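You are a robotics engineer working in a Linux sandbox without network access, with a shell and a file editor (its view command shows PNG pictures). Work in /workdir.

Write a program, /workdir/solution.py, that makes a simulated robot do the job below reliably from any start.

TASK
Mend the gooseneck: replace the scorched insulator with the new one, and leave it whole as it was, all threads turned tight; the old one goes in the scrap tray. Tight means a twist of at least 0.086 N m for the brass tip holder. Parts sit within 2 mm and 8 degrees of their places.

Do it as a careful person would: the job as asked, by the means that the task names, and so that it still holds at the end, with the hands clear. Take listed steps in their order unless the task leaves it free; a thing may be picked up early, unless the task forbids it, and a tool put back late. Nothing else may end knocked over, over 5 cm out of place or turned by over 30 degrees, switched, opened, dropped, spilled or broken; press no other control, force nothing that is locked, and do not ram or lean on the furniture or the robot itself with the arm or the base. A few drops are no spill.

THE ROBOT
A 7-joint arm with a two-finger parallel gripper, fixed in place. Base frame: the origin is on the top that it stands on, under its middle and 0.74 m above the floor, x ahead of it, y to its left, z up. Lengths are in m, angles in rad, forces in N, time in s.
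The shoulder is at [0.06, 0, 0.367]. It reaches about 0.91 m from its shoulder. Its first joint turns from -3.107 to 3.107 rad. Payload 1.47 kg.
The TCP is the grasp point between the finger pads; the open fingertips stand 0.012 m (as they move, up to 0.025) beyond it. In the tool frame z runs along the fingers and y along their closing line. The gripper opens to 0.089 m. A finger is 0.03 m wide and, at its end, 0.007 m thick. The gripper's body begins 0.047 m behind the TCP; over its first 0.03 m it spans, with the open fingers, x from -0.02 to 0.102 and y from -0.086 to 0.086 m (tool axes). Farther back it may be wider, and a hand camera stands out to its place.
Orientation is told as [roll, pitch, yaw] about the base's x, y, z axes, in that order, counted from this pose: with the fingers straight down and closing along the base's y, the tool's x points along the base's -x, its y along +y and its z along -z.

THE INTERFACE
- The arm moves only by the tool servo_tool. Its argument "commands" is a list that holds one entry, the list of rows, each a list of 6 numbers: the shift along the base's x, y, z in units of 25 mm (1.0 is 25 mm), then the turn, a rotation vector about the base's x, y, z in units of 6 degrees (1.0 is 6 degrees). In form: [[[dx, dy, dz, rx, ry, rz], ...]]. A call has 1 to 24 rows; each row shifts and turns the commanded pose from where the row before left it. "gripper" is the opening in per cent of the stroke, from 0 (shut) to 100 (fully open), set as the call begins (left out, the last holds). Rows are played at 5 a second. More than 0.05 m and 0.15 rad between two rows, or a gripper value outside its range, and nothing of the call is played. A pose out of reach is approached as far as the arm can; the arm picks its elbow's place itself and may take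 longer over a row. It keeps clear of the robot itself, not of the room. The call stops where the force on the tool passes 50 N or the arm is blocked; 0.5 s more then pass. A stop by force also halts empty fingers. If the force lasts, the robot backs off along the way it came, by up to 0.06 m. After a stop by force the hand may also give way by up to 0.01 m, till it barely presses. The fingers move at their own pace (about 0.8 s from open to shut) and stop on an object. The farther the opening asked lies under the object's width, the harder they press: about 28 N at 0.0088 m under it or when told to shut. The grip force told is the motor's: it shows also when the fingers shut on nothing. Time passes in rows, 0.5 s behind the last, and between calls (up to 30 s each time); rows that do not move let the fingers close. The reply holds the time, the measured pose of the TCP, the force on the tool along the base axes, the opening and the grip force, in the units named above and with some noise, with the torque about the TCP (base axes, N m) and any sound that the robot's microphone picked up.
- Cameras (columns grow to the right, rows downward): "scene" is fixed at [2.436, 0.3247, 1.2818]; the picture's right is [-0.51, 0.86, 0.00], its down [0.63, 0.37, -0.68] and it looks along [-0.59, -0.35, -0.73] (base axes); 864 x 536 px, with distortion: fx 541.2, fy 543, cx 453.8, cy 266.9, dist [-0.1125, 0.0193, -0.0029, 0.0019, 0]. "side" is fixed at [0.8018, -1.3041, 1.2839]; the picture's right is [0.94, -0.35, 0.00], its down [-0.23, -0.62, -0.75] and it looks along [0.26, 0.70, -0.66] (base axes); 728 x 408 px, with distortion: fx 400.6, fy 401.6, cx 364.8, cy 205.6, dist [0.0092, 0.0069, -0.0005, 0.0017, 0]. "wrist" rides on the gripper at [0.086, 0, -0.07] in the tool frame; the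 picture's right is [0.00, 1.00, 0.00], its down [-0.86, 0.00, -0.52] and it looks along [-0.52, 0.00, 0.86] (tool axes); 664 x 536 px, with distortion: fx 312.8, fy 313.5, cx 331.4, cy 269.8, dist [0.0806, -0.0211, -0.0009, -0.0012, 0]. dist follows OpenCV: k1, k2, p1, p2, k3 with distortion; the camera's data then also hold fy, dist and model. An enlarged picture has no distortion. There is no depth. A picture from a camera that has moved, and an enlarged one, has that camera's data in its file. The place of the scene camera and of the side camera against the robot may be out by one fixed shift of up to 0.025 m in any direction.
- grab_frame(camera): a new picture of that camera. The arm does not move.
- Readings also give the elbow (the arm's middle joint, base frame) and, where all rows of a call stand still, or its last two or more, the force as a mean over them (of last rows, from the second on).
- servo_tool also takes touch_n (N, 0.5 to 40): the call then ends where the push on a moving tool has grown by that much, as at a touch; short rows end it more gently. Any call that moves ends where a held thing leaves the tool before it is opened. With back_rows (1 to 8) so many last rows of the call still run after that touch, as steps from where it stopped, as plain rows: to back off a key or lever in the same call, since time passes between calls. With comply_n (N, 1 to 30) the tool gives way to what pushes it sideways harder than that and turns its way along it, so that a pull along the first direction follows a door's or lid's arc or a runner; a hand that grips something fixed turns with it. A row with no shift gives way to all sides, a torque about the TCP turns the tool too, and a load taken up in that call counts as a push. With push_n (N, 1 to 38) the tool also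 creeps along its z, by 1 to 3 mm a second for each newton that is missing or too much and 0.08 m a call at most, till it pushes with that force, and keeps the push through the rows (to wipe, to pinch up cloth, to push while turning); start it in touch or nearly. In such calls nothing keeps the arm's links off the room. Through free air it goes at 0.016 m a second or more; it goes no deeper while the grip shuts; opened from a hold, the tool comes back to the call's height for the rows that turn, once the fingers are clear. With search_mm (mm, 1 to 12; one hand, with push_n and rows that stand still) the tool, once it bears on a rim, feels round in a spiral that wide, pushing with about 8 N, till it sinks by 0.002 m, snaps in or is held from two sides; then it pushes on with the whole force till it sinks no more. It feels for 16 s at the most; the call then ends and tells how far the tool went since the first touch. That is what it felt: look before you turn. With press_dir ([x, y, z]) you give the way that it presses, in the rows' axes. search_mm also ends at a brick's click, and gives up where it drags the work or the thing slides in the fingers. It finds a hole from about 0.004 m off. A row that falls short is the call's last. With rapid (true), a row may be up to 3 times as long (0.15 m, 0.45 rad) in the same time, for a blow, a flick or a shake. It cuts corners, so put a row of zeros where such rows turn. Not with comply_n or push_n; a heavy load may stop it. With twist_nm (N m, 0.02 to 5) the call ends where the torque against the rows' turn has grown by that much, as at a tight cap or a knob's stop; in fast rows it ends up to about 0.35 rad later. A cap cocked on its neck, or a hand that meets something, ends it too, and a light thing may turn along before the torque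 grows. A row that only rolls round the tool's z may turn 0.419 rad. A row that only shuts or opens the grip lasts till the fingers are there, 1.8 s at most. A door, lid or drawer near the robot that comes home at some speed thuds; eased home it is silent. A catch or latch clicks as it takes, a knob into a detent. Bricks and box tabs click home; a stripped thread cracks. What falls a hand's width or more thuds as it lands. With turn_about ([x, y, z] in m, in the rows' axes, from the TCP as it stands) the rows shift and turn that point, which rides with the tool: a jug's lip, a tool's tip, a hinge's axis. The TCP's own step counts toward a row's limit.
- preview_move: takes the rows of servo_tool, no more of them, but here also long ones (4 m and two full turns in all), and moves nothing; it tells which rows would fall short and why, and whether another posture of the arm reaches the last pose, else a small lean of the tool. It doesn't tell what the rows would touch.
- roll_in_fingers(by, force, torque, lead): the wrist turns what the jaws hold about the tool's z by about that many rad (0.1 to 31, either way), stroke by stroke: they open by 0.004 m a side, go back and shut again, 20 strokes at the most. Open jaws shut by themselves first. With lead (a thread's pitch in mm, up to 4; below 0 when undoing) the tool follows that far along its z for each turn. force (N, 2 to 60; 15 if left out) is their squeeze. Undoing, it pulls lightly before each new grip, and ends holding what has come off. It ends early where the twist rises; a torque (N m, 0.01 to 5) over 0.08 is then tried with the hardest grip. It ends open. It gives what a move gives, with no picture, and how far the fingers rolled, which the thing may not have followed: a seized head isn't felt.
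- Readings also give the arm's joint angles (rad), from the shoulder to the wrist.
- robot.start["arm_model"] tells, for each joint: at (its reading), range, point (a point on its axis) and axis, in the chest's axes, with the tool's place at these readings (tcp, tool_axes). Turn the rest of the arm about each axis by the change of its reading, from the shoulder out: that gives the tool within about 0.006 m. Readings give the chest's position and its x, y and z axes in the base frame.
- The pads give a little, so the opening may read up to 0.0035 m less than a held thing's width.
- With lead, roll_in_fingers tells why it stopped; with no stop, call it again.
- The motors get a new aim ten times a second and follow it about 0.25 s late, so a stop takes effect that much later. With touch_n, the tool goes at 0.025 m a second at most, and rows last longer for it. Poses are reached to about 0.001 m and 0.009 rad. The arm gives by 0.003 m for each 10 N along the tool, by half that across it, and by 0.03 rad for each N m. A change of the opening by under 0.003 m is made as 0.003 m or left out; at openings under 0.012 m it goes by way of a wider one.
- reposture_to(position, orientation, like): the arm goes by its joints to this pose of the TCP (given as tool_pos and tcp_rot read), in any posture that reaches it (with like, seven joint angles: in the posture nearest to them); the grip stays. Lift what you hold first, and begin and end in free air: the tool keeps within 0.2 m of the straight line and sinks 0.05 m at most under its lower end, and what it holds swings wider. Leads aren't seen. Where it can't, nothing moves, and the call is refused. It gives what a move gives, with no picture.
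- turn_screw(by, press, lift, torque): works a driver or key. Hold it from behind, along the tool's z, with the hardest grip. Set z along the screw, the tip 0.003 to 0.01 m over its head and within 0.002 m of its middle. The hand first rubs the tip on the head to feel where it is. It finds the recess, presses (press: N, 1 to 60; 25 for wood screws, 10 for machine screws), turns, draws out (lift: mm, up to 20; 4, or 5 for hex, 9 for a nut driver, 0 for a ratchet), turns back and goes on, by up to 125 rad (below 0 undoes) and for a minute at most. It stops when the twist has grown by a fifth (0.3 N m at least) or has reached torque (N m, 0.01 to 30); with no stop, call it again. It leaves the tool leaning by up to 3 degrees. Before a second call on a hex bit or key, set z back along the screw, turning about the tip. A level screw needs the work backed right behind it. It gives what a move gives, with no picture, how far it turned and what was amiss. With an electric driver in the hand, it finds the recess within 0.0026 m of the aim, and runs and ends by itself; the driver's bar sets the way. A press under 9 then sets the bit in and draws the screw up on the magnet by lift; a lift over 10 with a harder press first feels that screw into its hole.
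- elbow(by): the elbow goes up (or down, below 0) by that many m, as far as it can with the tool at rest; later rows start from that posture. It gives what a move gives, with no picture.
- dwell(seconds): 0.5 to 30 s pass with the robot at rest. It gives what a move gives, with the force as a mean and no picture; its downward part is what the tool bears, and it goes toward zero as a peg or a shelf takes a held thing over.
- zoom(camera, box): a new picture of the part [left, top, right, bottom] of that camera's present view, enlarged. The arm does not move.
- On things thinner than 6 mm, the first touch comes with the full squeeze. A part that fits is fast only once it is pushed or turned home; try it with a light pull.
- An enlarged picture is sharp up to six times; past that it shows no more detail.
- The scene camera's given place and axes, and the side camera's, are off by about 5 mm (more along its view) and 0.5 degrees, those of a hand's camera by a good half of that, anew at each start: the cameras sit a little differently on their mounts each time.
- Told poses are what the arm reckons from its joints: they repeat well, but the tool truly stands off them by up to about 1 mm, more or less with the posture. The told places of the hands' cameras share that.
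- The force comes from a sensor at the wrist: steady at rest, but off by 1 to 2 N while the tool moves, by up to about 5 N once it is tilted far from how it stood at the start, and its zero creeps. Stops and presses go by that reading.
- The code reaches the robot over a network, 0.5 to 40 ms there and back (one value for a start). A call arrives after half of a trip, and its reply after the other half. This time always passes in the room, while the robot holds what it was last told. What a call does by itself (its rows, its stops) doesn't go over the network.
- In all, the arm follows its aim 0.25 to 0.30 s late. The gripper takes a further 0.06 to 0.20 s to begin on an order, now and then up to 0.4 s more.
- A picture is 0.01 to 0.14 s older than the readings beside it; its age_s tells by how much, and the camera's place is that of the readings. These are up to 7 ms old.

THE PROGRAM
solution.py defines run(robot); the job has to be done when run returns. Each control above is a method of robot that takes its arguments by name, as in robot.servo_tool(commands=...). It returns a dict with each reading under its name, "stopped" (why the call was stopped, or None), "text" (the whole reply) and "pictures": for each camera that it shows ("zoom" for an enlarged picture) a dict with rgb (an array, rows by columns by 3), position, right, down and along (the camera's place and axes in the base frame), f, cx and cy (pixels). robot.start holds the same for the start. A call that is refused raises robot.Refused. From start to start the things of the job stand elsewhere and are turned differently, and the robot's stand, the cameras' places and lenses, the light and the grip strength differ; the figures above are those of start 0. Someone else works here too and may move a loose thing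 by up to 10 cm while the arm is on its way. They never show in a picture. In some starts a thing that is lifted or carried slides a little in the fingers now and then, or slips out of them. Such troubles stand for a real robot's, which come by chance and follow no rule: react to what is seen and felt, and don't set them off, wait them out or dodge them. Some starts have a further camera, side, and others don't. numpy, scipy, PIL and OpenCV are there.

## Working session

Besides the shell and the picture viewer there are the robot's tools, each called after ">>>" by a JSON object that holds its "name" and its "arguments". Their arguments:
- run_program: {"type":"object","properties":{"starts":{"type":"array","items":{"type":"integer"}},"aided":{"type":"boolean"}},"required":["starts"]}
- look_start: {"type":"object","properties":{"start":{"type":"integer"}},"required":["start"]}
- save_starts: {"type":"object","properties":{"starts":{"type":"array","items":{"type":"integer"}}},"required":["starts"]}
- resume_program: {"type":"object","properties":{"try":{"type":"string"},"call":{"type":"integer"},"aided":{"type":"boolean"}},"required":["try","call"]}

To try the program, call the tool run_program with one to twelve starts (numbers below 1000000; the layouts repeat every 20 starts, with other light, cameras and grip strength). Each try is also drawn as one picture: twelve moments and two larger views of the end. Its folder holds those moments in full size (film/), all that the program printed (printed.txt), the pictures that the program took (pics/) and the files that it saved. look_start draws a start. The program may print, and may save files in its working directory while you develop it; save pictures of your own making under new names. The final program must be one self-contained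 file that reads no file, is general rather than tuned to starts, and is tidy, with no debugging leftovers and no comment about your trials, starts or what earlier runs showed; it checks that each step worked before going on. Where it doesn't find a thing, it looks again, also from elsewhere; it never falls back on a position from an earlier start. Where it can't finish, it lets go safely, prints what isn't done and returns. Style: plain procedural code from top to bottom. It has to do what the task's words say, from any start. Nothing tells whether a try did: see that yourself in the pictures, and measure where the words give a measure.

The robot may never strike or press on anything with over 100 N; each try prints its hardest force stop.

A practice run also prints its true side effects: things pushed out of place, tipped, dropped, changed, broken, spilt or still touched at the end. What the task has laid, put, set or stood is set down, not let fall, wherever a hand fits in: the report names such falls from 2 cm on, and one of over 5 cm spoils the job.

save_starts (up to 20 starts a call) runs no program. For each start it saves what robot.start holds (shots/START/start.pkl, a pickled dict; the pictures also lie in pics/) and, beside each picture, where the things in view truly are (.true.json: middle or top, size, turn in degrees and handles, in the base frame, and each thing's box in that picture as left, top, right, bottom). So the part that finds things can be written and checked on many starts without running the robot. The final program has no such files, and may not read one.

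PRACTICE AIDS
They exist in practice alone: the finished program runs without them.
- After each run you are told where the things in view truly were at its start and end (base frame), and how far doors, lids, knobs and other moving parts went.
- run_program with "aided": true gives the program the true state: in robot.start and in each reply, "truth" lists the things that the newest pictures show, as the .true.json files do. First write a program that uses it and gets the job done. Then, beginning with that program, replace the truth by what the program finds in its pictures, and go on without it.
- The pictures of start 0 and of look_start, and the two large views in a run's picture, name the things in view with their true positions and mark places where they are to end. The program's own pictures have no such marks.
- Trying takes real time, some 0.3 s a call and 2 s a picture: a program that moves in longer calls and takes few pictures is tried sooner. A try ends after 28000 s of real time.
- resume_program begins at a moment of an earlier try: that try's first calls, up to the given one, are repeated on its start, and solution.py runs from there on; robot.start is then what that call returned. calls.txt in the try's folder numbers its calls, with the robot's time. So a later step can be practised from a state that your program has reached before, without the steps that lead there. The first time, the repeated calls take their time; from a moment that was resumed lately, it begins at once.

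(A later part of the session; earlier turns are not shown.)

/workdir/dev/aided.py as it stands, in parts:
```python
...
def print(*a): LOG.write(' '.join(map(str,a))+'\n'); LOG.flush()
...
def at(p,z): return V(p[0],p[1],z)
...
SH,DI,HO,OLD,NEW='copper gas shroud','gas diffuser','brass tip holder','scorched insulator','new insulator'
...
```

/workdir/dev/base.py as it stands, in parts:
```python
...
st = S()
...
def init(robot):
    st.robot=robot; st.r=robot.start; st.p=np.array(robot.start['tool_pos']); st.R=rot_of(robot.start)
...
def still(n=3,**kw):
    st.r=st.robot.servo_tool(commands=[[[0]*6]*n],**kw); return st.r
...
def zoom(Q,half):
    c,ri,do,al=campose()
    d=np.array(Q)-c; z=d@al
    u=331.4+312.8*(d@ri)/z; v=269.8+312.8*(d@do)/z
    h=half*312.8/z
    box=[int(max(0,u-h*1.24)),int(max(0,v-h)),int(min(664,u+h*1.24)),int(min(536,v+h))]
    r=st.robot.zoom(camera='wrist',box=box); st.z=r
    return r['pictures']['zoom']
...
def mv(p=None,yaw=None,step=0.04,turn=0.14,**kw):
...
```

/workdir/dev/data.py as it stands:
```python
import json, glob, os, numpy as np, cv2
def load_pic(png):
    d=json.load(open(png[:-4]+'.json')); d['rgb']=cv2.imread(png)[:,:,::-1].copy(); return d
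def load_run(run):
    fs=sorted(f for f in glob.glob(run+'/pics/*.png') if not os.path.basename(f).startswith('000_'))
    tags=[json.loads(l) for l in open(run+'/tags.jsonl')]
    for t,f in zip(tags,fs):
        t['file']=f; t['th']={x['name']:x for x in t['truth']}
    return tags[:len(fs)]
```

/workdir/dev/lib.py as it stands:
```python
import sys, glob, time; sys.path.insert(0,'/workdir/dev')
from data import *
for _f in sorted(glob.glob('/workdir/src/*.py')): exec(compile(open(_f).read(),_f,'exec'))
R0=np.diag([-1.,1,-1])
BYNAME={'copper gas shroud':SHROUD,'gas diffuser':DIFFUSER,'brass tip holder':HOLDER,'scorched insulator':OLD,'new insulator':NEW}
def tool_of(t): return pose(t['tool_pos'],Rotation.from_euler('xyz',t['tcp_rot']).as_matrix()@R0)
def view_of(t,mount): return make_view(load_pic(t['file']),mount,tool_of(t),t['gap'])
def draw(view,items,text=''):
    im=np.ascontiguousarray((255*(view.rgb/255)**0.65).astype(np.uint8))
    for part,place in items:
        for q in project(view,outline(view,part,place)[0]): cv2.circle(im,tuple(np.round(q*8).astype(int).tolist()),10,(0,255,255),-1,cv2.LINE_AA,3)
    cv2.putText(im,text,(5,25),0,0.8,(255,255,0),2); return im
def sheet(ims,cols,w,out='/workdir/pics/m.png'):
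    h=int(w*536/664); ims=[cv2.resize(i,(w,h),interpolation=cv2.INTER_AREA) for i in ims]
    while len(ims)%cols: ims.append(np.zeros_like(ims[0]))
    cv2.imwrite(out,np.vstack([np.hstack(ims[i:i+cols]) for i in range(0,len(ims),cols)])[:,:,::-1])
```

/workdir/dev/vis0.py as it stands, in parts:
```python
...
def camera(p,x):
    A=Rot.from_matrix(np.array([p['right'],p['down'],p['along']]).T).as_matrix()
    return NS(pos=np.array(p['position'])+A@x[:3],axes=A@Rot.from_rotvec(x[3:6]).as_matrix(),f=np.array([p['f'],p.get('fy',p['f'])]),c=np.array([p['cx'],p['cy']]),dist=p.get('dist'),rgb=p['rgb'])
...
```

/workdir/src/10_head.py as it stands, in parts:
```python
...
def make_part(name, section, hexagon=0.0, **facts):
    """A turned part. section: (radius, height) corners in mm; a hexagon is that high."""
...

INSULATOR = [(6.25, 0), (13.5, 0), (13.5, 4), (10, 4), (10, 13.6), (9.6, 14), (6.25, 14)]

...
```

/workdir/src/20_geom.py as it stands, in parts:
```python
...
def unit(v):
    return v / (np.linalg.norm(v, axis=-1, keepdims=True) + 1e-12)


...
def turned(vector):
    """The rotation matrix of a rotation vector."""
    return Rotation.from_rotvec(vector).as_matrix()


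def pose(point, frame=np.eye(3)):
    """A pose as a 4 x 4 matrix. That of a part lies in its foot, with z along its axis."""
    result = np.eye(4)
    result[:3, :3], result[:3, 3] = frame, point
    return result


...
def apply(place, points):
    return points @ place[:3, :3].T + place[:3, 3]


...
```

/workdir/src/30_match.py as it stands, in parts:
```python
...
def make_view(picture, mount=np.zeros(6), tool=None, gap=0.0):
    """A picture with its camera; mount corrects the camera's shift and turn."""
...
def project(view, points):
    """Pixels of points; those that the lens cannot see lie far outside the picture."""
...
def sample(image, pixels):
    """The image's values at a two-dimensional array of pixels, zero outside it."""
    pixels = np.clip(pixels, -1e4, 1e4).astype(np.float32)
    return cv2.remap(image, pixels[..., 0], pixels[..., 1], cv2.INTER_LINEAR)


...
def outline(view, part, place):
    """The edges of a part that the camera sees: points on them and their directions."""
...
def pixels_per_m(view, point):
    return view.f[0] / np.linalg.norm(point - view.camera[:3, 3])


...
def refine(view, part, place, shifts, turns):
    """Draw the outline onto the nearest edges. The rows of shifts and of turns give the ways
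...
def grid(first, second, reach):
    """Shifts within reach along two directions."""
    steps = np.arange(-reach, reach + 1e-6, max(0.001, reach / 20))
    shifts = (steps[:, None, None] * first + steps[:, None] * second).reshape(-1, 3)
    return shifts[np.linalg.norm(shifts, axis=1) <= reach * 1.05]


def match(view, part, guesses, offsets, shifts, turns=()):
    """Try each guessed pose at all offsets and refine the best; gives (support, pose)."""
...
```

View /workdir/pics/m.png

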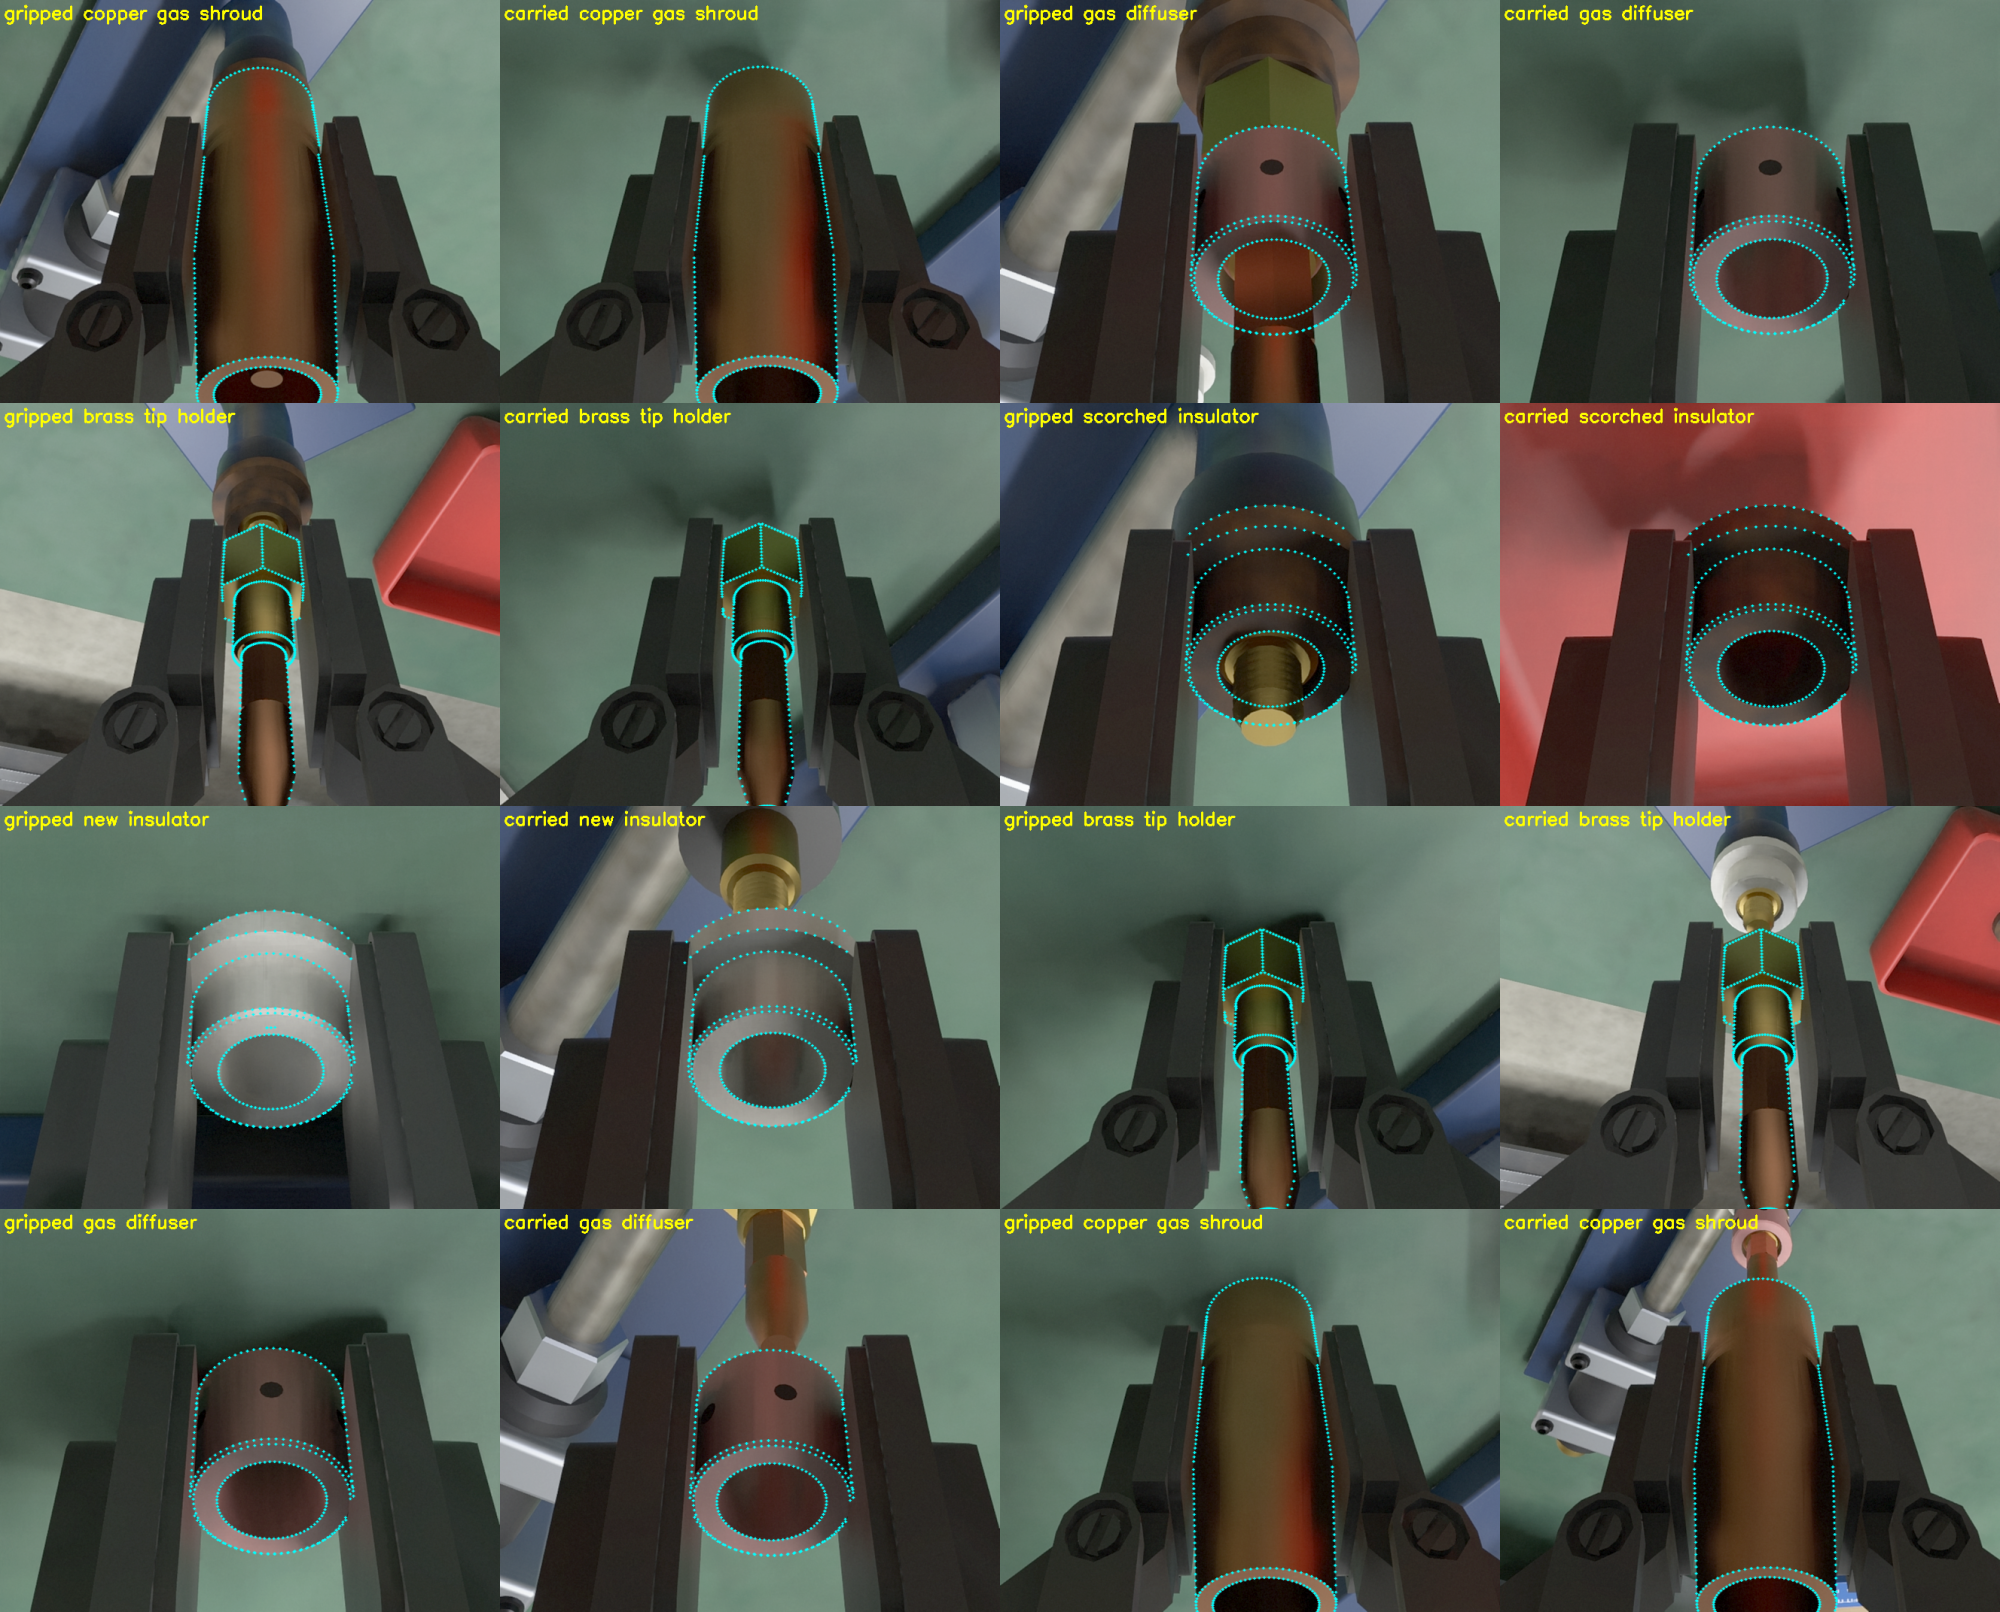

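```bash
cd /workdir && cat > dev/t3.py <<'E'
from lib import *
np.set_printoptions(precision=2,suppress=True,linewidth=200)
for s in (3,4,5,6,7,8):
    x=np.load(f'dev/cal{s}.npy'); H=[]
    for t in load_run(f'runs/021_start{s}'):
        v=view_of(t,x[:6]); h=np.linalg.inv(v.tool)@v.told
        H.append(np.r_[h[:3,3]*1e3,np.degrees(Rotation.from_matrix(h[:3,:3]@np.array([[0,1,0],[-0.8555,0,-0.5178],[-0.5178,0,0.8555]])).as_rotvec())])
    H=np.array(H); print(s,H.mean(0),H.std(0),np.abs(H-H.mean(0)).max(0))
    p=load_pic(f'runs/021_start{s}/pics/000_wrist.png'); print('   ',{k:p[k] for k in ('f','fy','cx','cy','dist')},p['rgb'].shape)
E
python3 dev/t3.py; python3 - <<'E'
import pickle,numpy as np
for s in range(20):
    d=pickle.load(open(f'/workdir/shots/{s}/start.pkl','rb'))
    print(s,{k:(v['rgb'].shape[:2],v['f'],v.get('model'),np.round(v['dist'],3).tolist()) for k,v in d['pictures'].items()})
print(d.keys())
E
```

```text
3 [ 85.99  -0.1  -69.62  -0.02   0.08   0.02] [0.22 0.23 0.18 0.04 0.04 0.03] [0.7  0.61 0.38 0.1  0.1  0.07]
    {'f': 312.8, 'fy': 313.5, 'cx': 331.4, 'cy': 269.8, 'dist': [0.0806, -0.0211, -0.0009, -0.0012, 0]} (536, 664, 3)
4 [ 86.06  -0.13 -69.68   0.04   0.08  -0.01] [0.2  0.21 0.18 0.05 0.05 0.03] [0.6  0.56 0.46 0.13 0.16 0.09]
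    {'f': 312.8, 'fy': 313.5, 'cx': 331.4, 'cy': 269.8, 'dist': [0.0806, -0.0211, -0.0009, -0.0012, 0]} (536, 664, 3)
5 [ 86.06   0.23 -69.63  -0.03   0.11  -0.08] [0.23 0.28 0.17 0.05 0.05 0.04] [0.76 0.66 0.61 0.1  0.16 0.08]
    {'f': 312.8, 'fy': 313.5, 'cx': 331.4, 'cy': 269.8, 'dist': [0.0806, -0.0211, -0.0009, -0.0012, 0]} (536, 664, 3)
6 [ 86.38   0.34 -69.59   0.03   0.01  -0.01] [0.25 0.29 0.17 0.04 0.04 0.04] [0.78 0.63 0.38 0.11 0.11 0.07]
    {'f': 312.8, 'fy': 313.5, 'cx': 331.4, 'cy': 269.8, 'dist': [0.0806, -0.0211, -0.0009, -0.0012, 0]} (536, 664, 3)
7 [ 86.01  -0.09 -69.7   -0.04   0.08   0.02] [0.21 0.24 0.22 0.05 0.04 0.04] [0.52 0.81 0.67 0.15 0.09 0.09]
    {'f': 312.8, 'fy': 313.5, 'cx': 331.4, 'cy': 269.8, 'dist': [0.0806, -0.0211, -0.0009, -0.0012, 0]} (536, 664, 3)
8 [ 86.43  -0.23 -69.59   0.02  -0.    -0.1 ] [0.2  0.29 0.17 0.05 0.05 0.04] [0.47 0.7  0.41 0.08 0.14 0.08]
    {'f': 312.8, 'fy': 313.5, 'cx': 331.4, 'cy': 269.8, 'dist': [0.0806, -0.0211, -0.0009, -0.0012, 0]} (536, 664, 3)
0 {'scene': ((536, 864), 541.2, 'radial', [-0.112, 0.019, -0.003, 0.002, 0.0]), 'wrist': ((536, 664), 312.8, 'radial', [0.081, -0.021, -0.001, -0.001, 0.0]), 'side': ((408, 728), 400.6, 'radial', [0.009, 0.007, -0.0, 0.002, 0.0])}
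1 {'scene': ((536, 864), 548.9, 'radial', [-0.112, 0.019, -0.003, 0.002, 0.0]), 'wrist': ((536, 664), 312.8, 'radial', [0.081, -0.021, -0.001, -0.001, 0.0]), 'side': ((408, 728), 441.9, 'radial', [0.009, 0.007, -0.0, 0.002, 0.0])}
2 {'scene': ((536, 864), 573.1, 'radial', [-0.112, 0.019, -0.003, 0.002, 0.0]), 'wrist': ((536, 664), 312.8, 'radial', [0.081, -0.021, -0.001, -0.001, 0.0]), 'side': ((408, 728), 490.0, 'radial', [0.009, 0.007, -0.0, 0.002, 0.0])}
3 {'scene': ((536, 864), 512.5, 'radial', [-0.112, 0.019, -0.003, 0.002, 0.0]), 'wrist': ((536, 664), 312.8, 'radial', [0.081, -0.021, -0.001, -0.001, 0.0]), 'side': ((408, 728), 414.9, 'radial', [0.009, 0.007, -0.0, 0.002, 0.0])}
4 {'scene': ((536, 864), 493.5, 'radial', [-0.112, 0.019, -0.003, 0.002, 0.0]), 'wrist': ((536, 664), 312.8, 'radial', [0.081, -0.021, -0.001, -0.001, 0.0]), 'side': ((408, 728), 414.9, 'radial', [0.009, 0.007, -0.0, 0.002, 0.0])}
5 {'scene': ((536, 864), 512.6, 'radial', [-0.112, 0.019, -0.003, 0.002, 0.0]), 'wrist': ((536, 664), 312.8, 'radial', [0.081, -0.021, -0.001, -0.001, 0.0]), 'side': ((408, 728), 390.9, 'radial', [0.009, 0.007, -0.0, 0.002, 0.0])}
6 {'scene': ((536, 864), 520.9, 'radial', [-0.112, 0.019, -0.003, 0.002, 0.0]), 'wrist': ((536, 664), 312.8, 'radial', [0.081, -0.021, -0.001, -0.001, 0.0]), 'side': ((408, 728), 395.4, 'radial', [0.009, 0.007, -0.0, 0.002, 0.0])}
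7 {'scene': ((536, 864), 604.4, 'radial', [-0.112, 0.019, -0.003, 0.002, 0.0]), 'wrist': ((536, 664), 312.8, 'radial', [0.081, -0.021, -0.001, -0.001, 0.0]), 'side': ((408, 728), 450.1, 'radial', [0.009, 0.007, -0.0, 0.002, 0.0])}
8 {'scene': ((536, 864), 524.7, 'radial', [-0.112, 0.019, -0.003, 0.002, 0.0]), 'wrist': ((536, 664), 312.8, 'radial', [0.081, -0.021, -0.001, -0.001, 0.0]), 'side': ((408, 728), 394.5, 'radial', [0.009, 0.007, -0.0, 0.002, 0.0])}
9 {'scene': ((536, 864), 535.3, 'radial', [-0.112, 0.019, -0.003, 0.002, 0.0]), 'wrist': ((536, 664), 312.8, 'radial', [0.081, -0.021, -0.001, -0.001, 0.0]), 'side': ((408, 728), 399.7, 'radial', [0.009, 0.007, -0.0, 0.002, 0.0])}
10 {'scene': ((536, 864), 508.7, 'radial', [-0.112, 0.019, -0.003, 0.002, 0.0]), 'wrist': ((536, 664), 312.8, 'radial', [0.081, -0.021, -0.001, -0.001, 0.0]), 'side': ((408, 728), 432.8, 'radial', [0.009, 0.007, -0.0, 0.002, 0.0])}
11 {'scene': ((536, 864), 508.6, 'radial', [-0.112, 0.019, -0.003, 0.002, 0.0]), 'wrist': ((536, 664), 312.8, 'radial', [0.081, -0.021, -0.001, -0.001, 0.0]), 'side': ((408, 728), 407.6, 'radial', [0.009, 0.007, -0.0, 0.002, 0.0])}
12 {'scene': ((536, 864), 524.3, 'radial', [-0.112, 0.019, -0.003, 0.002, 0.0]), 'wrist': ((536, 664), 312.8, 'radial', [0.081, -0.021, -0.001, -0.001, 0.0]), 'side': ((408, 728), 352.6, 'radial', [0.009, 0.007, -0.0, 0.002, 0.0])}
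13 {'scene': ((536, 864), 523.5, 'radial', [-0.112, 0.019, -0.003, 0.002, 0.0]), 'wrist': ((536, 664), 312.8, 'radial', [0.081, -0.021, -0.001, -0.001, 0.0]), 'side': ((408, 728), 380.2, 'radial', [0.009, 0.007, -0.0, 0.002, 0.0])}
14 {'scene': ((536, 864), 505.7, 'radial', [-0.112, 0.019, -0.003, 0.002, 0.0]), 'wrist': ((536, 664), 312.8, 'radial', [0.081, -0.021, -0.001, -0.001, 0.0]), 'side': ((408, 728), 408.1, 'radial', [0.009, 0.007, -0.0, 0.002, 0.0])}
15 {'scene': ((536, 864), 520.8, 'radial', [-0.112, 0.019, -0.003, 0.002, 0.0]), 'wrist': ((536, 664), 312.8, 'radial', [0.081, -0.021, -0.001, -0.001, 0.0]), 'side': ((408, 728), 342.8, 'radial', [0.009, 0.007, -0.0, 0.002, 0.0])}
16 {'scene': ((536, 864), 429.7, 'radial', [-0.112, 0.019, -0.003, 0.002, 0.0]), 'wrist': ((536, 664), 312.8, 'radial', [0.081, -0.021, -0.001, -0.001, 0.0]), 'side': ((408, 728), 426.2, 'radial', [0.009, 0.007, -0.0, 0.002, 0.0])}
17 {'scene': ((536, 864), 549.6, 'radial', [-0.112, 0.019, -0.003, 0.002, 0.0]), 'wrist': ((536, 664), 312.8, 'radial', [0.081, -0.021, -0.001, -0.001, 0.0]), 'side': ((408, 728), 394.7, 'radial', [0.009, 0.007, -0.0, 0.002, 0.0])}
18 {'scene': ((536, 864), 515.4, 'radial', [-0.112, 0.019, -0.003, 0.002, 0.0]), 'wrist': ((536, 664), 312.8, 'radial', [0.081, -0.021, -0.001, -0.001, 0.0]), 'side': ((408, 728), 350.5, 'radial', [0.009, 0.007, -0.0, 0.002, 0.0])}
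19 {'scene': ((536, 864), 523.0, 'radial', [-0.112, 0.019, -0.003, 0.002, 0.0]), 'wrist': ((536, 664), 312.8, 'radial', [0.081, -0.021, -0.001, -0.001, 0.0]), 'side': ((408, 728), 506.3, 'radial', [0.009, 0.007, -0.0, 0.002, 0.0])}
dict_keys(['stopped', 'text', 't', 'tool_pos', 'tcp_rot', 'ft_force', 'ft_torque', 'finger_gap', 'gripper_force', 'joint angles', 'elbow', 'chest position', 'chest axes', 'pictures', 'arm_model'])
```

```bash
cd /workdir && cat > dev/t4.py <<'E'
from lib import *
np.set_printoptions(precision=2,suppress=True,linewidth=200)
obs={}
for s in (3,5,6,7,8):
    x=np.load(f'dev/cal{s}.npy'); N=np.r_[x[6:8],0]; seen=set()
    for t in load_run(f'runs/021_start{s}'):
        w=t['tag'].split(' ',1)
        if w[0]=='neck':
            part={'shroud':SHROUD,'diffuser':DIFFUSER,'holder':HOLDER,'old':OLD,'new':NEW,'bare':STUD}[w[1]]
            if w[1] in seen and part is HOLDER or (part is SHROUD and s==6): continue
            seen.add(w[1]); c=at(N,part.seat)
            if part is DIFFUSER and 'new' in seen and s in (5,6): continue
        elif w[0] in ('near','parked') or (w[0]=='gripped' and prev.startswith('near')):
            part=BYNAME[w[1]]; tr=t['th'][w[1]]; c=at(tr['centre'],tr['foot_top_z'][0])
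        else: prev=t['tag']; continue
        prev=t['tag']; v=view_of(t,x[:6])
        g=[pose(c,turned(Z*a)) for a in (np.radians(np.arange(0,60,10)) if part.hexagon else [0])]
        sc,p=match(v,part,g,grid(X,Y,0.005),[X*0.005,Y*0.005],[Z*0.2]*bool(part.hexagon))
        ray=unit(c-v.camera[:3,3]); p3=refine(v,part,p,[X*0.005,Y*0.005,ray*0.005],[Z*0.2]*bool(part.hexagon))
        obs.setdefault('ins' if part in (OLD,NEW) else part.name,[]).append((v,part,p,w[0],(p3-p)[2,3]*1e3,sc))
for k,L in obs.items():
    part=L[0][1]; print(k)
    for tag in ('neck','near','parked','gripped'): print('  ',tag,'dz',np.array([l[4] for l in L if l[3]==tag]),'sc',np.array([l[5] for l in L if l[3]==tag]))
    rows={}
    for v,part,p,*_ in L:
        smooth=cv2.GaussianBlur(v.rgb,(0,0),1.0); points,steps=outline(v,part,p); pixels=project(v,points)
        normal=unit(project(v,points+steps)-pixels)@np.array([[0,1],[-1,0]]); span=max(0.0004*pixels_per_m(v,points.mean(0)),2); offsets=np.linspace(-span,span,25)
        across=sample(smooth,pixels[:,None]+offsets[:,None]*normal[:,None]); slope=np.linalg.norm(np.gradient(across,offsets,axis=1),axis=2); slope/=across.mean((1,2))[:,None]+10
        peak=(slope/(slope.max(1,keepdims=True)+1e-6))**8+1e-9; error=peak@offsets/peak.sum(1); trust=np.minimum(slope.max(1)/0.05,1)**2*(np.abs(error)<0.85*span)
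        loc=apply(np.linalg.inv(p),points); r=np.hypot(loc[:,0],loc[:,1]); rad=unit((points-p[:3,3])*FLAT)
        er=((project(v,points+rad*1e-4)-pixels)*normal).sum(1)*10; ez=((project(v,points+Z*1e-4)-pixels)*normal).sum(1)*10
        ring=np.abs(steps[:,2])<1e-6; ppm=pixels_per_m(v,points.mean(0))/1e3
        for i in range(len(r)):
            if ring[i]: j=int(np.argmin(np.linalg.norm(part.section-[min(r[i],part.radius),loc[i,2]],axis=1))); key=('ring',tuple(part.section[j]*1e3))
            else: key=('wall',int(loc[i,2]*1e3/4)*4)
            rows.setdefault(key,[]).append((er[i]/ppm,ez[i]/ppm,error[i]/ppm,trust[i]))
    for key,a in sorted(rows.items()):
        a=np.array(a); w=a[:,3].copy(); d=np.zeros(2)
        for _ in range(8):
            w=a[:,3]/(1+((a[:,2]-a[:,:2]@d)/0.1)**2)**2; d=np.linalg.solve(a[:,:2].T*w@a[:,:2]+np.eye(2)*2,a[:,:2].T*w@a[:,2])
        print('   ',key[0],np.round(key[1],2),len(a),'trust %.2f inl %.2f'%(a[:,3].mean(),w.mean()),'dr,dz',d)
E
python3 dev/t4.py
```

```text
gas shroud
   neck dz [ 0.04 -0.19 -0.57] sc [0.96 0.96 0.97]
   near dz [-0.57 -0.38 -0.05 -0.19] sc [0.74 0.7  0.44 0.68]
   parked dz [-0.15 -0.29  0.2  -0.07  0.16] sc [0.94 0.92 0.94 0.94 0.93]
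   gripped dz [-0.45 -0.56  0.79 -0.28] sc [0.91 0.9  0.68 0.82]
    ring [ 8. 68.] 1152 trust 0.83 inl 0.56 dr,dz [-0.11 -0.05]
    ring [10.5 68. ] 1152 trust 0.81 inl 0.54 dr,dz [ 0.02 -0.05]
    ring [13.5  0. ] 572 trust 0.95 inl 0.44 dr,dz [-0.05  0.02]
    wall 0 128 trust 0.99 inl 0.48 dr,dz [-0.05 -0.  ]
    wall 4 128 trust 1.00 inl 0.59 dr,dz [-0.07 -0.  ]
    wall 8 128 trust 0.99 inl 0.64 dr,dz [-0.07 -0.  ]
    wall 12 128 trust 0.99 inl 0.66 dr,dz [-0.05  0.  ]
    wall 16 64 trust 0.50 inl 0.05 dr,dz [0.11 0.  ]
    wall 20 128 trust 0.79 inl 0.14 dr,dz [ 0.08 -0.  ]
    wall 24 128 trust 1.00 inl 0.54 dr,dz [-0.01 -0.  ]
    wall 28 128 trust 1.00 inl 0.68 dr,dz [-0.03  0.  ]
    wall 32 128 trust 1.00 inl 0.67 dr,dz [-0.03  0.  ]
    wall 36 128 trust 1.00 inl 0.66 dr,dz [-0.03 -0.  ]
    wall 40 128 trust 1.00 inl 0.67 dr,dz [-0.04  0.  ]
    wall 44 128 trust 0.95 inl 0.59 dr,dz [0.12 0.01]
    wall 48 128 trust 0.95 inl 0.63 dr,dz [0.11 0.01]
    wall 52 128 trust 0.98 inl 0.62 dr,dz [0.07 0.01]
    wall 56 128 trust 0.96 inl 0.59 dr,dz [0.03 0.  ]
    wall 60 128 trust 0.95 inl 0.54 dr,dz [-0.01 -0.  ]
    wall 64 128 trust 0.86 inl 0.38 dr,dz [-0.07 -0.01]
gas diffuser
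   neck dz [0.48 0.55 0.68 0.7  0.49 0.36 1.38] sc [0.54 0.53 0.51 0.56 0.58 0.59 0.54]
   near dz [-0.1  -0.18  0.16  0.01] sc [0.91 0.86 0.9  0.93]
   parked dz [0.26 0.45 0.01 0.02 1.07] sc [0.92 0.89 0.9  0.91 0.89]
   gripped dz [-0.09 -0.27  0.12  0.01] sc [0.78 0.74 0.81 0.83]
    ring [6.3 0. ] 249 trust 0.79 inl 0.43 dr,dz [ 0.01 -0.01]
    ring [ 6.3 16. ] 1440 trust 0.94 inl 0.78 dr,dz [ 0.01 -0.01]
    ring [ 9. 16.] 1423 trust 0.83 inl 0.46 dr,dz [0.01 0.02]
    ring [9.4 0. ] 750 trust 0.99 inl 0.61 dr,dz [0.06 0.39]
    ring [ 9.4 15.6] 1412 trust 0.91 inl 0.61 dr,dz [ 0.1  -0.12]
    wall 0 156 trust 0.90 inl 0.19 dr,dz [0.05 0.  ]
    wall 4 156 trust 0.96 inl 0.41 dr,dz [0.07 0.  ]
    wall 8 156 trust 0.92 inl 0.39 dr,dz [ 0.04 -0.  ]
    wall 12 117 trust 0.84 inl 0.45 dr,dz [ 0.05 -0.  ]
tip holder
   neck dz [-0.03 -0.14  0.31 -0.18  0.64] sc [0.76 0.75 0.78 0.75 0.76]
   near dz [-0.13 -0.45  0.37 -0.43] sc [0.78 0.73 0.75 0.71]
   parked dz [ 0.15 -0.15  0.82  0.21  0.45] sc [0.81 0.8  0.8  0.8  0.79]
   gripped dz [-0.31 -0.23 -1.15 -0.47] sc [0.73 0.7  0.57 0.66]
    ring [ 2.4 56. ] 1296 trust 0.89 inl 0.47 dr,dz [ 0.02 -0.01]
    ring [ 4.3 28. ] 736 trust 0.77 inl 0.35 dr,dz [ 0.04 -0.26]
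    ring [ 6. 14.] 716 trust 0.96 inl 0.64 dr,dz [-0.02  0.02]
    ring [ 6. 27.] 965 trust 0.67 inl 0.19 dr,dz [-0.06 -0.09]
    ring [8.5 0. ] 504 trust 0.98 inl 0.65 dr,dz [0.04 0.08]
    ring [ 8.5 14. ] 938 trust 0.98 inl 0.71 dr,dz [0.05 0.04]
    wall 0 212 trust 0.97 inl 0.65 dr,dz [-0.01  0.  ]
    wall 4 213 trust 0.95 inl 0.70 dr,dz [ 0.01 -0.  ]
    wall 8 241 trust 0.93 inl 0.58 dr,dz [ 0.03 -0.  ]
    wall 12 240 trust 0.94 inl 0.45 dr,dz [0. 0.]
    wall 16 144 trust 1.00 inl 0.76 dr,dz [-0.03  0.  ]
    wall 20 144 trust 1.00 inl 0.78 dr,dz [-0.03 -0.  ]
    wall 24 108 trust 1.00 inl 0.74 dr,dz [-0.03 -0.  ]
    wall 28 144 trust 0.99 inl 0.66 dr,dz [-0.04  0.  ]
    wall 32 144 trust 0.97 inl 0.60 dr,dz [-0.05  0.  ]
    wall 36 144 trust 0.92 inl 0.38 dr,dz [-0.03  0.  ]
    wall 40 144 trust 0.97 inl 0.73 dr,dz [ 0.11 -0.  ]
    wall 44 144 trust 0.96 inl 0.66 dr,dz [ 0.1 -0. ]
    wall 48 144 trust 0.95 inl 0.49 dr,dz [ 0.06 -0.1 ]
    wall 52 108 trust 0.95 inl 0.38 dr,dz [-0.02 -0.01]
ins
   neck dz [-0.68  0.23 -0.55  0.12  0.31  0.52 -0.1  -0.18  1.  ] sc [0.76 0.75 0.77 0.69 0.79 0.75 0.79 0.77 0.78]
   near dz [-0.24 -0.13 -0.23 -0.  ] sc [0.81 0.73 0.84 0.86]
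   parked dz [-0.14 -0.28  0.98  0.36] sc [0.85 0.85 0.84 0.85]
   gripped dz [-0.3  -0.52 -0.34 -0.41] sc [0.71 0.64 0.75 0.73]
    ring [6.25 0.  ] 327 trust 0.68 inl 0.26 dr,dz [ 0.07 -0.  ]
    ring [ 6.25 14.  ] 1512 trust 0.91 inl 0.68 dr,dz [0.06 0.01]
    ring [ 9.6 14. ] 1498 trust 0.87 inl 0.44 dr,dz [-0.07  0.08]
    ring [10.  4.] 786 trust 0.87 inl 0.57 dr,dz [-0.01  0.03]
    ring [10.  13.6] 1490 trust 0.93 inl 0.61 dr,dz [ 0.  -0.1]
    ring [13.5  0. ] 686 trust 0.98 inl 0.71 dr,dz [0.01 0.04]
    ring [13.5  4. ] 971 trust 0.97 inl 0.68 dr,dz [0.01 0.04]
    wall 0 136 trust 0.96 inl 0.56 dr,dz [0. 0.]
    wall 4 168 trust 0.88 inl 0.40 dr,dz [-0.03  0.  ]
    wall 8 144 trust 0.84 inl 0.42 dr,dz [ 0.01 -0.  ]
    wall 12 66 trust 0.78 inl 0.36 dr,dz [ 0.02 -0.  ]
neck
   neck dz [-0.33 -0.24  0.43 -0.35] sc [0.75 0.77 0.75 0.74]
   near dz [] sc []
   parked dz [] sc []
   gripped dz [] sc []
    ring [ 3.  27.5] 288 trust 1.00 inl 0.86 dr,dz [ 0.01 -0.02]
    ring [ 4.  18.5] 165 trust 0.95 inl 0.33 dr,dz [-0.08  0.16]
    ring [ 4.  26.5] 288 trust 0.59 inl 0.24 dr,dz [-0.12 -0.18]
    ring [ 5.  18.5] 203 trust 0.98 inl 0.87 dr,dz [0.   0.04]
    ring [6. 5.] 159 trust 0.99 inl 0.79 dr,dz [0.   0.03]
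    ring [ 6.  17.5] 221 trust 0.98 inl 0.83 dr,dz [ 0.01 -0.03]
    ring [13.  0.] 144 trust 0.73 inl 0.31 dr,dz [ 0.05 -0.03]
    ring [13.  5.] 251 trust 0.97 inl 0.66 dr,dz [-0.03  0.04]
    wall 0 32 trust 1.00 inl 0.78 dr,dz [ 0. -0.]
    wall 4 32 trust 1.00 inl 0.75 dr,dz [-0.  0.]
    wall 8 32 trust 1.00 inl 0.91 dr,dz [-0.01 -0.  ]
    wall 12 32 trust 0.97 inl 0.57 dr,dz [-0.02  0.  ]
    wall 16 24 trust 1.00 inl 0.72 dr,dz [-0.01 -0.  ]
    wall 20 32 trust 0.97 inl 0.58 dr,dz [-0. -0.]
    wall 24 16 trust 1.00 inl 0.84 dr,dz [-0.03 -0.  ]
```

```bash
cd /workdir && python3 - <<'E'
import re
s=open('src/10_head.py').read()
a=s.index('INSULATOR = ')
s=s[:a]+'''INSULATOR = [(6.3, 0), (13.5, 0), (13.5, 4), (10, 4), (10, 13.5), (9.5, 14), (6.3, 14)]

STUD = make_part('neck', [(0, 0), (13, 0), (13, 5), (6, 5), (6, 17.5), (5, 18.5), (4, 18.5),
                          (4, 26.3), (3, 27.5), (0, 27.5)], seat=0.095)
OLD = make_part('scorched insulator', INSULATOR, seat=0.100, grip=0.031, width=0.0195)
NEW = make_part('new insulator', INSULATOR, seat=0.100, grip=0.031, width=0.0195)
HOLDER = make_part('tip holder', [(4, 0), (8.5, 0), (8.5, 14), (6, 14), (6, 26.8), (4.3, 27.8),
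                                  (4.3, 38), (4.5, 38), (4.5, 50), (2.4, 56), (0, 56), (0, 10),
                                  (4, 10)], hexagon=14, seat=0.114, grip=0.028, width=0.017)
DIFFUSER = make_part('gas diffuser', [(6.3, 0), (9, 0), (9.5, 0.5), (9.5, 15.5), (9, 16), (6.3, 16)],
                     seat=0.128, grip=0.029, width=0.0185)
SHROUD = make_part('gas shroud', [(10.5, 0), (13.45, 0), (13.45, 16), (13, 22), (13, 45),
                                  (10.5, 68), (7.9, 68)], seat=0.104, grip=0.044, width=0.0266)
MOUTH = make_part('mouth of the shroud', [(7.9, 0), (10.5, 0), (10.5, 0.01), (7.9, 0.01)], seat=0.172)
'''
open('src/10_head.py','w').write(s)
E
cat > dev/t5.py <<'E'
from lib import *
import pickle
np.set_printoptions(precision=2,suppress=True,linewidth=200)
tj=json.load(open(glob.glob('shots/1/pics/*scene*.true.json')[0])); 
for t in (tj if isinstance(tj,list) else tj.get('things',tj)): print({k:v for k,v in t.items() if k not in('box',)})
E
python3 dev/t5.py | cut -c1-330
```

```text
{'name': 'new insulator', 'centre': [0.273, 0.331, 0.007], 'size': [0.027, 0.026, 0.014], 'yaw': -73.0, 'tilt': 0, 'foot_top_z': [0.0, 0.014]}
{'name': 'brass tip holder', 'centre': [0.23, 0.47, 0.142], 'size': [0.017, 0.02, 0.056], 'yaw': -130.0, 'tilt': 0, 'foot_top_z': [0.114, 0.17]}
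{'name': 'copper gas shroud', 'centre': [0.23, 0.47, 0.138], 'size': [0.027, 0.027, 0.068], 'yaw': -130.0, 'tilt': 0, 'foot_top_z': [0.104, 0.172]}
{'name': 'scorched insulator', 'centre': [0.23, 0.47, 0.107], 'size': [0.027, 0.026, 0.014], 'yaw': -130.0, 'tilt': 0, 'foot_top_z': [0.1, 0.114]}
{'name': 'scrap tray', 'top': [0.27, 0.63, 0.004], 'size': [0.12, 0.09], 'yaw': 90.0}
{'name': 'leaflet', 'centre': [-0.126, 0.442, 0.133], 'size': [0.42, 0.193, 0.265], 'yaw': 89.0, 'tilt': 0, 'foot_top_z': [0.0, 0.265]}
{'name': 'torch gooseneck', 'centre': [0.166, 0.393, 0.061], 'size': [0.3, 0.1, 0.122], 'yaw': -130.0, 'tilt': 0, 'foot_top_z': [0.0, 0.123]}
```

```bash
cd /workdir && cat > dev/t5.py <<'E'
from lib import *
import pickle
np.set_printoptions(precision=2,suppress=True,linewidth=220)
def truth(s):
    th={}
    for f in glob.glob(f'shots/{s}/pics/*.true.json'):
        tj=json.load(open(f))
        for t in (tj if isinstance(tj,list) else tj.get('things',tj)): th[t['name']]=t
    return th
def lr(v,P):
    c=sample(cv2.GaussianBlur(v.rgb,(0,0),0.8),project(v,P)[None])[0]; c=c[c.sum(1)>0]
    if not len(c): return None
    c=np.median(c,0); L=np.log(c+4); return '%3d %5.2f %5.2f'%(c.mean(),L[1]-L[0],L[2]-L[1])
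if __name__=='__main__':
  for s in range(20):
    d=pickle.load(open(f'shots/{s}/start.pkl','rb')); th=truth(s)
    g=th['torch gooseneck']; u=turned(Z*np.radians(g['yaw']))@X; w=np.cross(Z,u); N=at(g['centre'],0)-0.1*u; tray=np.array(th['scrap tray']['top'])
    out=[]
    for cam in ('scene','wrist'):
        v=make_view(d['pictures'][cam]); 
        out+= [lr(v,np.array([N+u*a+w*b for a in (0.0,0.05,0.1) for b in (-0.1,-0.09,0.09,0.1)])), lr(v,np.array([N+u*a+w*b+Z*0.012 for a in (-0.03,0,0.03,0.06,0.09) for b in (-0.04,-0.03,0.03,0.04)])), lr(v,tray+grid(X,Y,0.03))]
    print(s,' | '.join(map(str,out)),' N',N[:2]*1e3,'new',(np.array(th['new insulator']['centre'])-N)@np.array([u,w]).T*1e3 if 'new insulator' in th else None)
E
python3 dev/t5.py
```

```text
Traceback (most recent call last):
  File "/workdir/dev/t5.py", line 17, in <module>
    g=th['torch gooseneck']; u=turned(Z*np.radians(g['yaw']))@X; w=np.cross(Z,u); N=at(g['centre'],0)-0.1*u; tray=np.array(th['scrap tray']['top'])
      ~~^^^^^^^^^^^^^^^^^^^
KeyError: 'torch gooseneck'
```

```bash
cd /workdir && python3 - <<'E'
s=open('dev/t5.py').read()
s=s.replace("g=th['torch gooseneck']; u=turned(Z*np.radians(g['yaw']))@X; w=np.cross(Z,u); N=at(g['centre'],0)-0.1*u;","g=th['copper gas shroud']; u=turned(Z*np.radians(g['yaw']))@X; w=np.cross(Z,u); N=at(g['centre'],0);")
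open('dev/t5.py','w').write(s)
E
python3 dev/t5.py
```

```text
0  69  0.30 -0.21 |  44  0.30  0.31 |  73 -1.19 -0.14 |  52  0.34 -0.23 |  37  0.30  0.45 |  65 -1.43 -0.18  N [530. 205.] new [131.11  75.86]
1  68  0.33 -0.22 |  47  0.33  0.45 |  81 -1.20 -0.12 |  73  0.30 -0.17 |  77  0.13  0.26 |  86 -1.11 -0.05  N [230. 470.] new [ 78.84 122.29]
2  65  0.34 -0.21 |  50  0.35  0.12 |  80 -0.95 -0.06 |  52  0.35 -0.17 |  35  0.39  0.50 |  62 -1.32 -0.10  N [530. 276.] new [91.05 88.4 ]
3  77  0.33 -0.19 |  55  0.27  0.13 |  85 -1.12 -0.09 |  73  0.27 -0.19 |  72  0.15  0.25 |  83 -1.16 -0.08  N [230. 520.] new [-24.11 162.53]
4  62  0.25 -0.25 |  41  0.31  0.44 |  69 -1.46 -0.20 |  70  0.21 -0.18 |  85  0.00  0.14 |  88 -0.99 -0.06  N [230. 470.] new [147.34  85.77]
5  95  0.33 -0.19 |  64  0.36  0.20 | 105 -1.14 -0.08 | 147  0.24 -0.22 | 140  0.10  0.22 | 153 -0.84 -0.09  N [180. 520.] new [-60.35  89.04]
6  68  0.30 -0.21 |  41  0.30  0.06 |  77 -1.20 -0.13 |  64  0.30 -0.18 |  58  0.20  0.34 |  72 -1.24 -0.07  N [530. 205.] new [185.08  73.15]
7  82  0.33 -0.23 |  59  0.41  0.45 |  90 -1.40 -0.18 |  83  0.25 -0.22 |  77  0.19  0.35 | 101 -1.32 -0.13  N [530. 205.] new [122.92 142.83]
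8  73  0.31 -0.16 |  49  0.37  0.45 |  82 -1.20 -0.07 |  90  0.22 -0.15 |  89  0.08  0.25 |  49 -0.90 -0.11  N [180. 570.] new [32.51 79.49]
9  69  0.26 -0.23 |  49  0.14  0.39 |  80 -1.29 -0.15 |  75  0.24 -0.20 |  53  0.11  0.39 |  77 -1.30 -0.11  N [280. 470.] new [-62.13  84.93]
10  74  0.29 -0.19 |  54  0.29  0.41 |  82 -1.11 -0.09 |  82  0.25 -0.17 |  94  0.10  0.18 |  96 -1.06 -0.09  N [280. 470.] new [  0.67 104.99]
11  58  0.15 -0.31 |  37  0.25  0.32 |  63 -1.24 -0.25 |  59  0.33 -0.24 |  49  0.29  0.34 |  71 -1.24 -0.14  N [530. 276.] new [ 72.47 174.35]
12  86  0.31 -0.18 |  57  0.27  0.29 | 109 -0.68 -0.13 | None | None | None  N [180. 570.] new [ 18.62 172.27]
13  81  0.27 -0.18 |  52  0.21  0.03 |  78 -1.19 -0.11 |  94  0.23 -0.15 | 100  0.06  0.24 |  34 -0.10 -0.12  N [230. 520.] new [119.42 123.71]Traceback (most recent call last):
  File "/workdir/dev/t5.py", line 17, in <module>
    g=th['copper gas shroud']; u=turned(Z*np.radians(g['yaw']))@X; w=np.cross(Z,u); N=at(g['centre'],0); tray=np.array(th['scrap tray']['top'])
                                                                                                                       ~~~~~~~~~~~~~~~~^^^^^^^
KeyError: 'top'
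```

```bash
cd /workdir && cat dev/base.py > solution.py && cat >> solution.py <<'E'
def run(robot):
    init(robot); np.set_printoptions(precision=2,suppress=True,linewidth=200)
    p0=np.array([0.23,0.47,0.25]); mv(p0,-1.9)
    def e(): return (np.array(st.r['tool_pos'])-p0)*1e3
    L=[]
    for i in range(8): still(1); L.append(e())
    print('still1',np.array(L).T)
    L=[]
    for i in range(6): st.r=robot.dwell(seconds=0.5); L.append(e())
    print('dwell',np.array(L).T)
    L=[np.array(robot.zoom(camera='wrist',box=[300,200,411,290])['pictures']['zoom']['position'])*1e3 for i in range(6)]
    print('cam',(np.array(L)-L[0]).T)
    L=[]
    for i in range(6): mv(p0+[0,0,0.02]); mv(p0,step=0.004); L.append(e())
    print('updown',np.array(L).T)
    L=[]
    for i in range(8): st.r=robot.servo_tool(commands=[[list(-e()/25)+[0,0,0]]]); L.append(e())
    print('fine',np.array(L).T)
    for i in range(3):
        t=st.r['t']; mv(p0+[0.05,0,0],-1.0,touch_n=5); print(st.r['t']-t,e()); t=st.r['t']; mv(p0,-1.9,touch_n=5); print(st.r['t']-t,e())
    print(st.r['text'])
    print(robot.preview_move(commands=[[[0,12,0,0,0,0]]]))
    print(robot.preview_move(commands=[[[0,2,0,0,0,0]]]))
E
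```

```text
(no output)
```

>>> {"name": "run_program", "arguments": {"starts": [1], "aided": true}}

```text
start 1: the program ran to its end; ended at 52 s after 49 calls; force stops 0; side effects: none; picture: runs/022_start1/film.png
truly, at the start (base frame, m): new insulator middle [0.273, 0.331, 0.007], turned -73.0 degrees; brass tip holder middle [0.23, 0.47, 0.142], turned -130.0 degrees; copper gas shroud middle [0.23, 0.47, 0.138], turned -130.0 degrees; scorched insulator middle [0.23, 0.47, 0.107], turned -130.0 degrees; scrap tray top [0.27, 0.63, 0.004], turned 90.0 degrees; leaflet middle [-0.126, 0.442, 0.133], turned 89.0 degrees; torch gooseneck middle [0.166, 0.393, 0.061], turned -130.0 degrees
truly, at the end (base frame, m): new insulator middle [0.273, 0.331, 0.007], turned -73.0 degrees; brass tip holder middle [0.23, 0.47, 0.142], turned -130.0 degrees; copper gas shroud middle [0.23, 0.47, 0.138], turned -130.0 degrees; scorched insulator middle [0.23, 0.47, 0.107], turned -130.0 degrees; scrap tray top [0.27, 0.63, 0.004], turned 90.0 degrees; torch gooseneck middle [0.166, 0.393, 0.061], turned -130.0 degrees; scrap tray middle [0.27, 0.63, 0.015], turned 90.0 degrees; leaflet middle [-0.126, 0.442, 0.133], turned 89.0 degrees
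 1 (row 1: the arm is stretched; short by 0.08 m and 0.0 rad; no clear posture reaches the last pose from here; it does with the tool turned by [0.489, -0.175, 0.0] rad about the base axes)', 'truth': [{'name': 'new insulator', 'centre': [0.273, 0.331, 0.007], 'size': [0.027, 0.026, 0.014], 'yaw': -73.0, 'tilt': 0, 'foot_top_z': [0.0, 0.014]}, {'name': 'brass tip holder', 'centre': [0.23, 0.47, 0.142], 'size': [0.017, 0.02, 0.056], 'yaw': -130.0, 'tilt': 0, 'foot_top_z': [0.114, 0.17]}, {'name': 'copper gas shroud', 'centre': [0.23, 0.47, 0.138], 'size': [0.027, 0.027, 0.068], 'yaw': -130.0, 'tilt': 0, 'foot_top_z': [0.104, 0.172]}, {'name': 'scorched insulator', 'centre': [0.23, 0.47, 0.107], 'size': [0.027, 0.026, 0.014], 'yaw': -130.0, 'tilt': 0, 'foot_top_z': [0.1, 0.114]}, {'name': 'scrap tray', 'top': [0.27, 0.63, 0.004], 'size': [0.12, 0.09], 'yaw': 90.0}, {'name': 'torch gooseneck', 'centre': [0.166, 0.393, 0.061], 'size': [0.3, 0.1, 0.122], 'yaw': -130.0, 'tilt': 0, 'foot_top_z': [0.0, 0.123]}, {'name': 'scrap tray', 'centre': [0.27, 0.63, 0.015], 'size': [0.13, 0.1, 0.03], 'yaw': 90.0, 'tilt': 0, 'foot_top_z': [0.0, 0.03]}, {'name': 'leaflet', 'centre': [-0.126, 0.442, 0.133], 'size': [0.42, 0.193, 0.265], 'yaw': 89.0, 'tilt': 0, 'foot_top_z': [0.0, 0.265]}], 'pictures': {}}
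{'stopped': None, 'text': 'every row is in reach', 'every row is in reach': '', 'truth': [{'name': 'new insulator', 'centre': [0.273, 0.331, 0.007], 'size': [0.027, 0.026, 0.014], 'yaw': -73.0, 'tilt': 0, 'foot_top_z': [0.0, 0.014]}, {'name': 'brass tip holder', 'centre': [0.23, 0.47, 0.142], 'size': [0.017, 0.02, 0.056], 'yaw': -130.0, 'tilt': 0, 'foot_top_z': [0.114, 0.17]}, {'name': 'copper gas shroud', 'centre': [0.23, 0.47, 0.138], 'size': [0.027, 0.027, 0.068], 'yaw': -130.0, 'tilt': 0, 'foot_top_z': [0.104, 0.172]}, {'name': 'scorched insulator', 'centre': [0.23, 0.47, 0.107], 'size': [0.027, 0.026, 0.014], 'yaw': -130.0, 'tilt': 0, 'foot_top_z': [0.1, 0.114]}, {'name': 'scrap tray', 'top': [0.27, 0.63, 0.004], 'size': [0.12, 0.09], 'yaw': 90.0}, {'name': 'torch gooseneck', 'centre': [0.166, 0.393, 0.061], 'size': [0.3, 0.1, 0.122], 'yaw': -130.0, 'tilt': 0, 'foot_top_z': [0.0, 0.123]}, {'name': 'scrap tray', 'centre': [0.27, 0.63, 0.015], 'size': [0.13, 0.1, 0.03], 'yaw': 90.0, 'tilt': 0, 'foot_top_z': [0.0, 0.03]}, {'name': 'leaflet', 'centre': [-0.126, 0.442, 0.133], 'size': [0.42, 0.193, 0.265], 'yaw': 89.0, 'tilt': 0, 'foot_top_z': [0.0, 0.265]}], 'pictures': {}}
```

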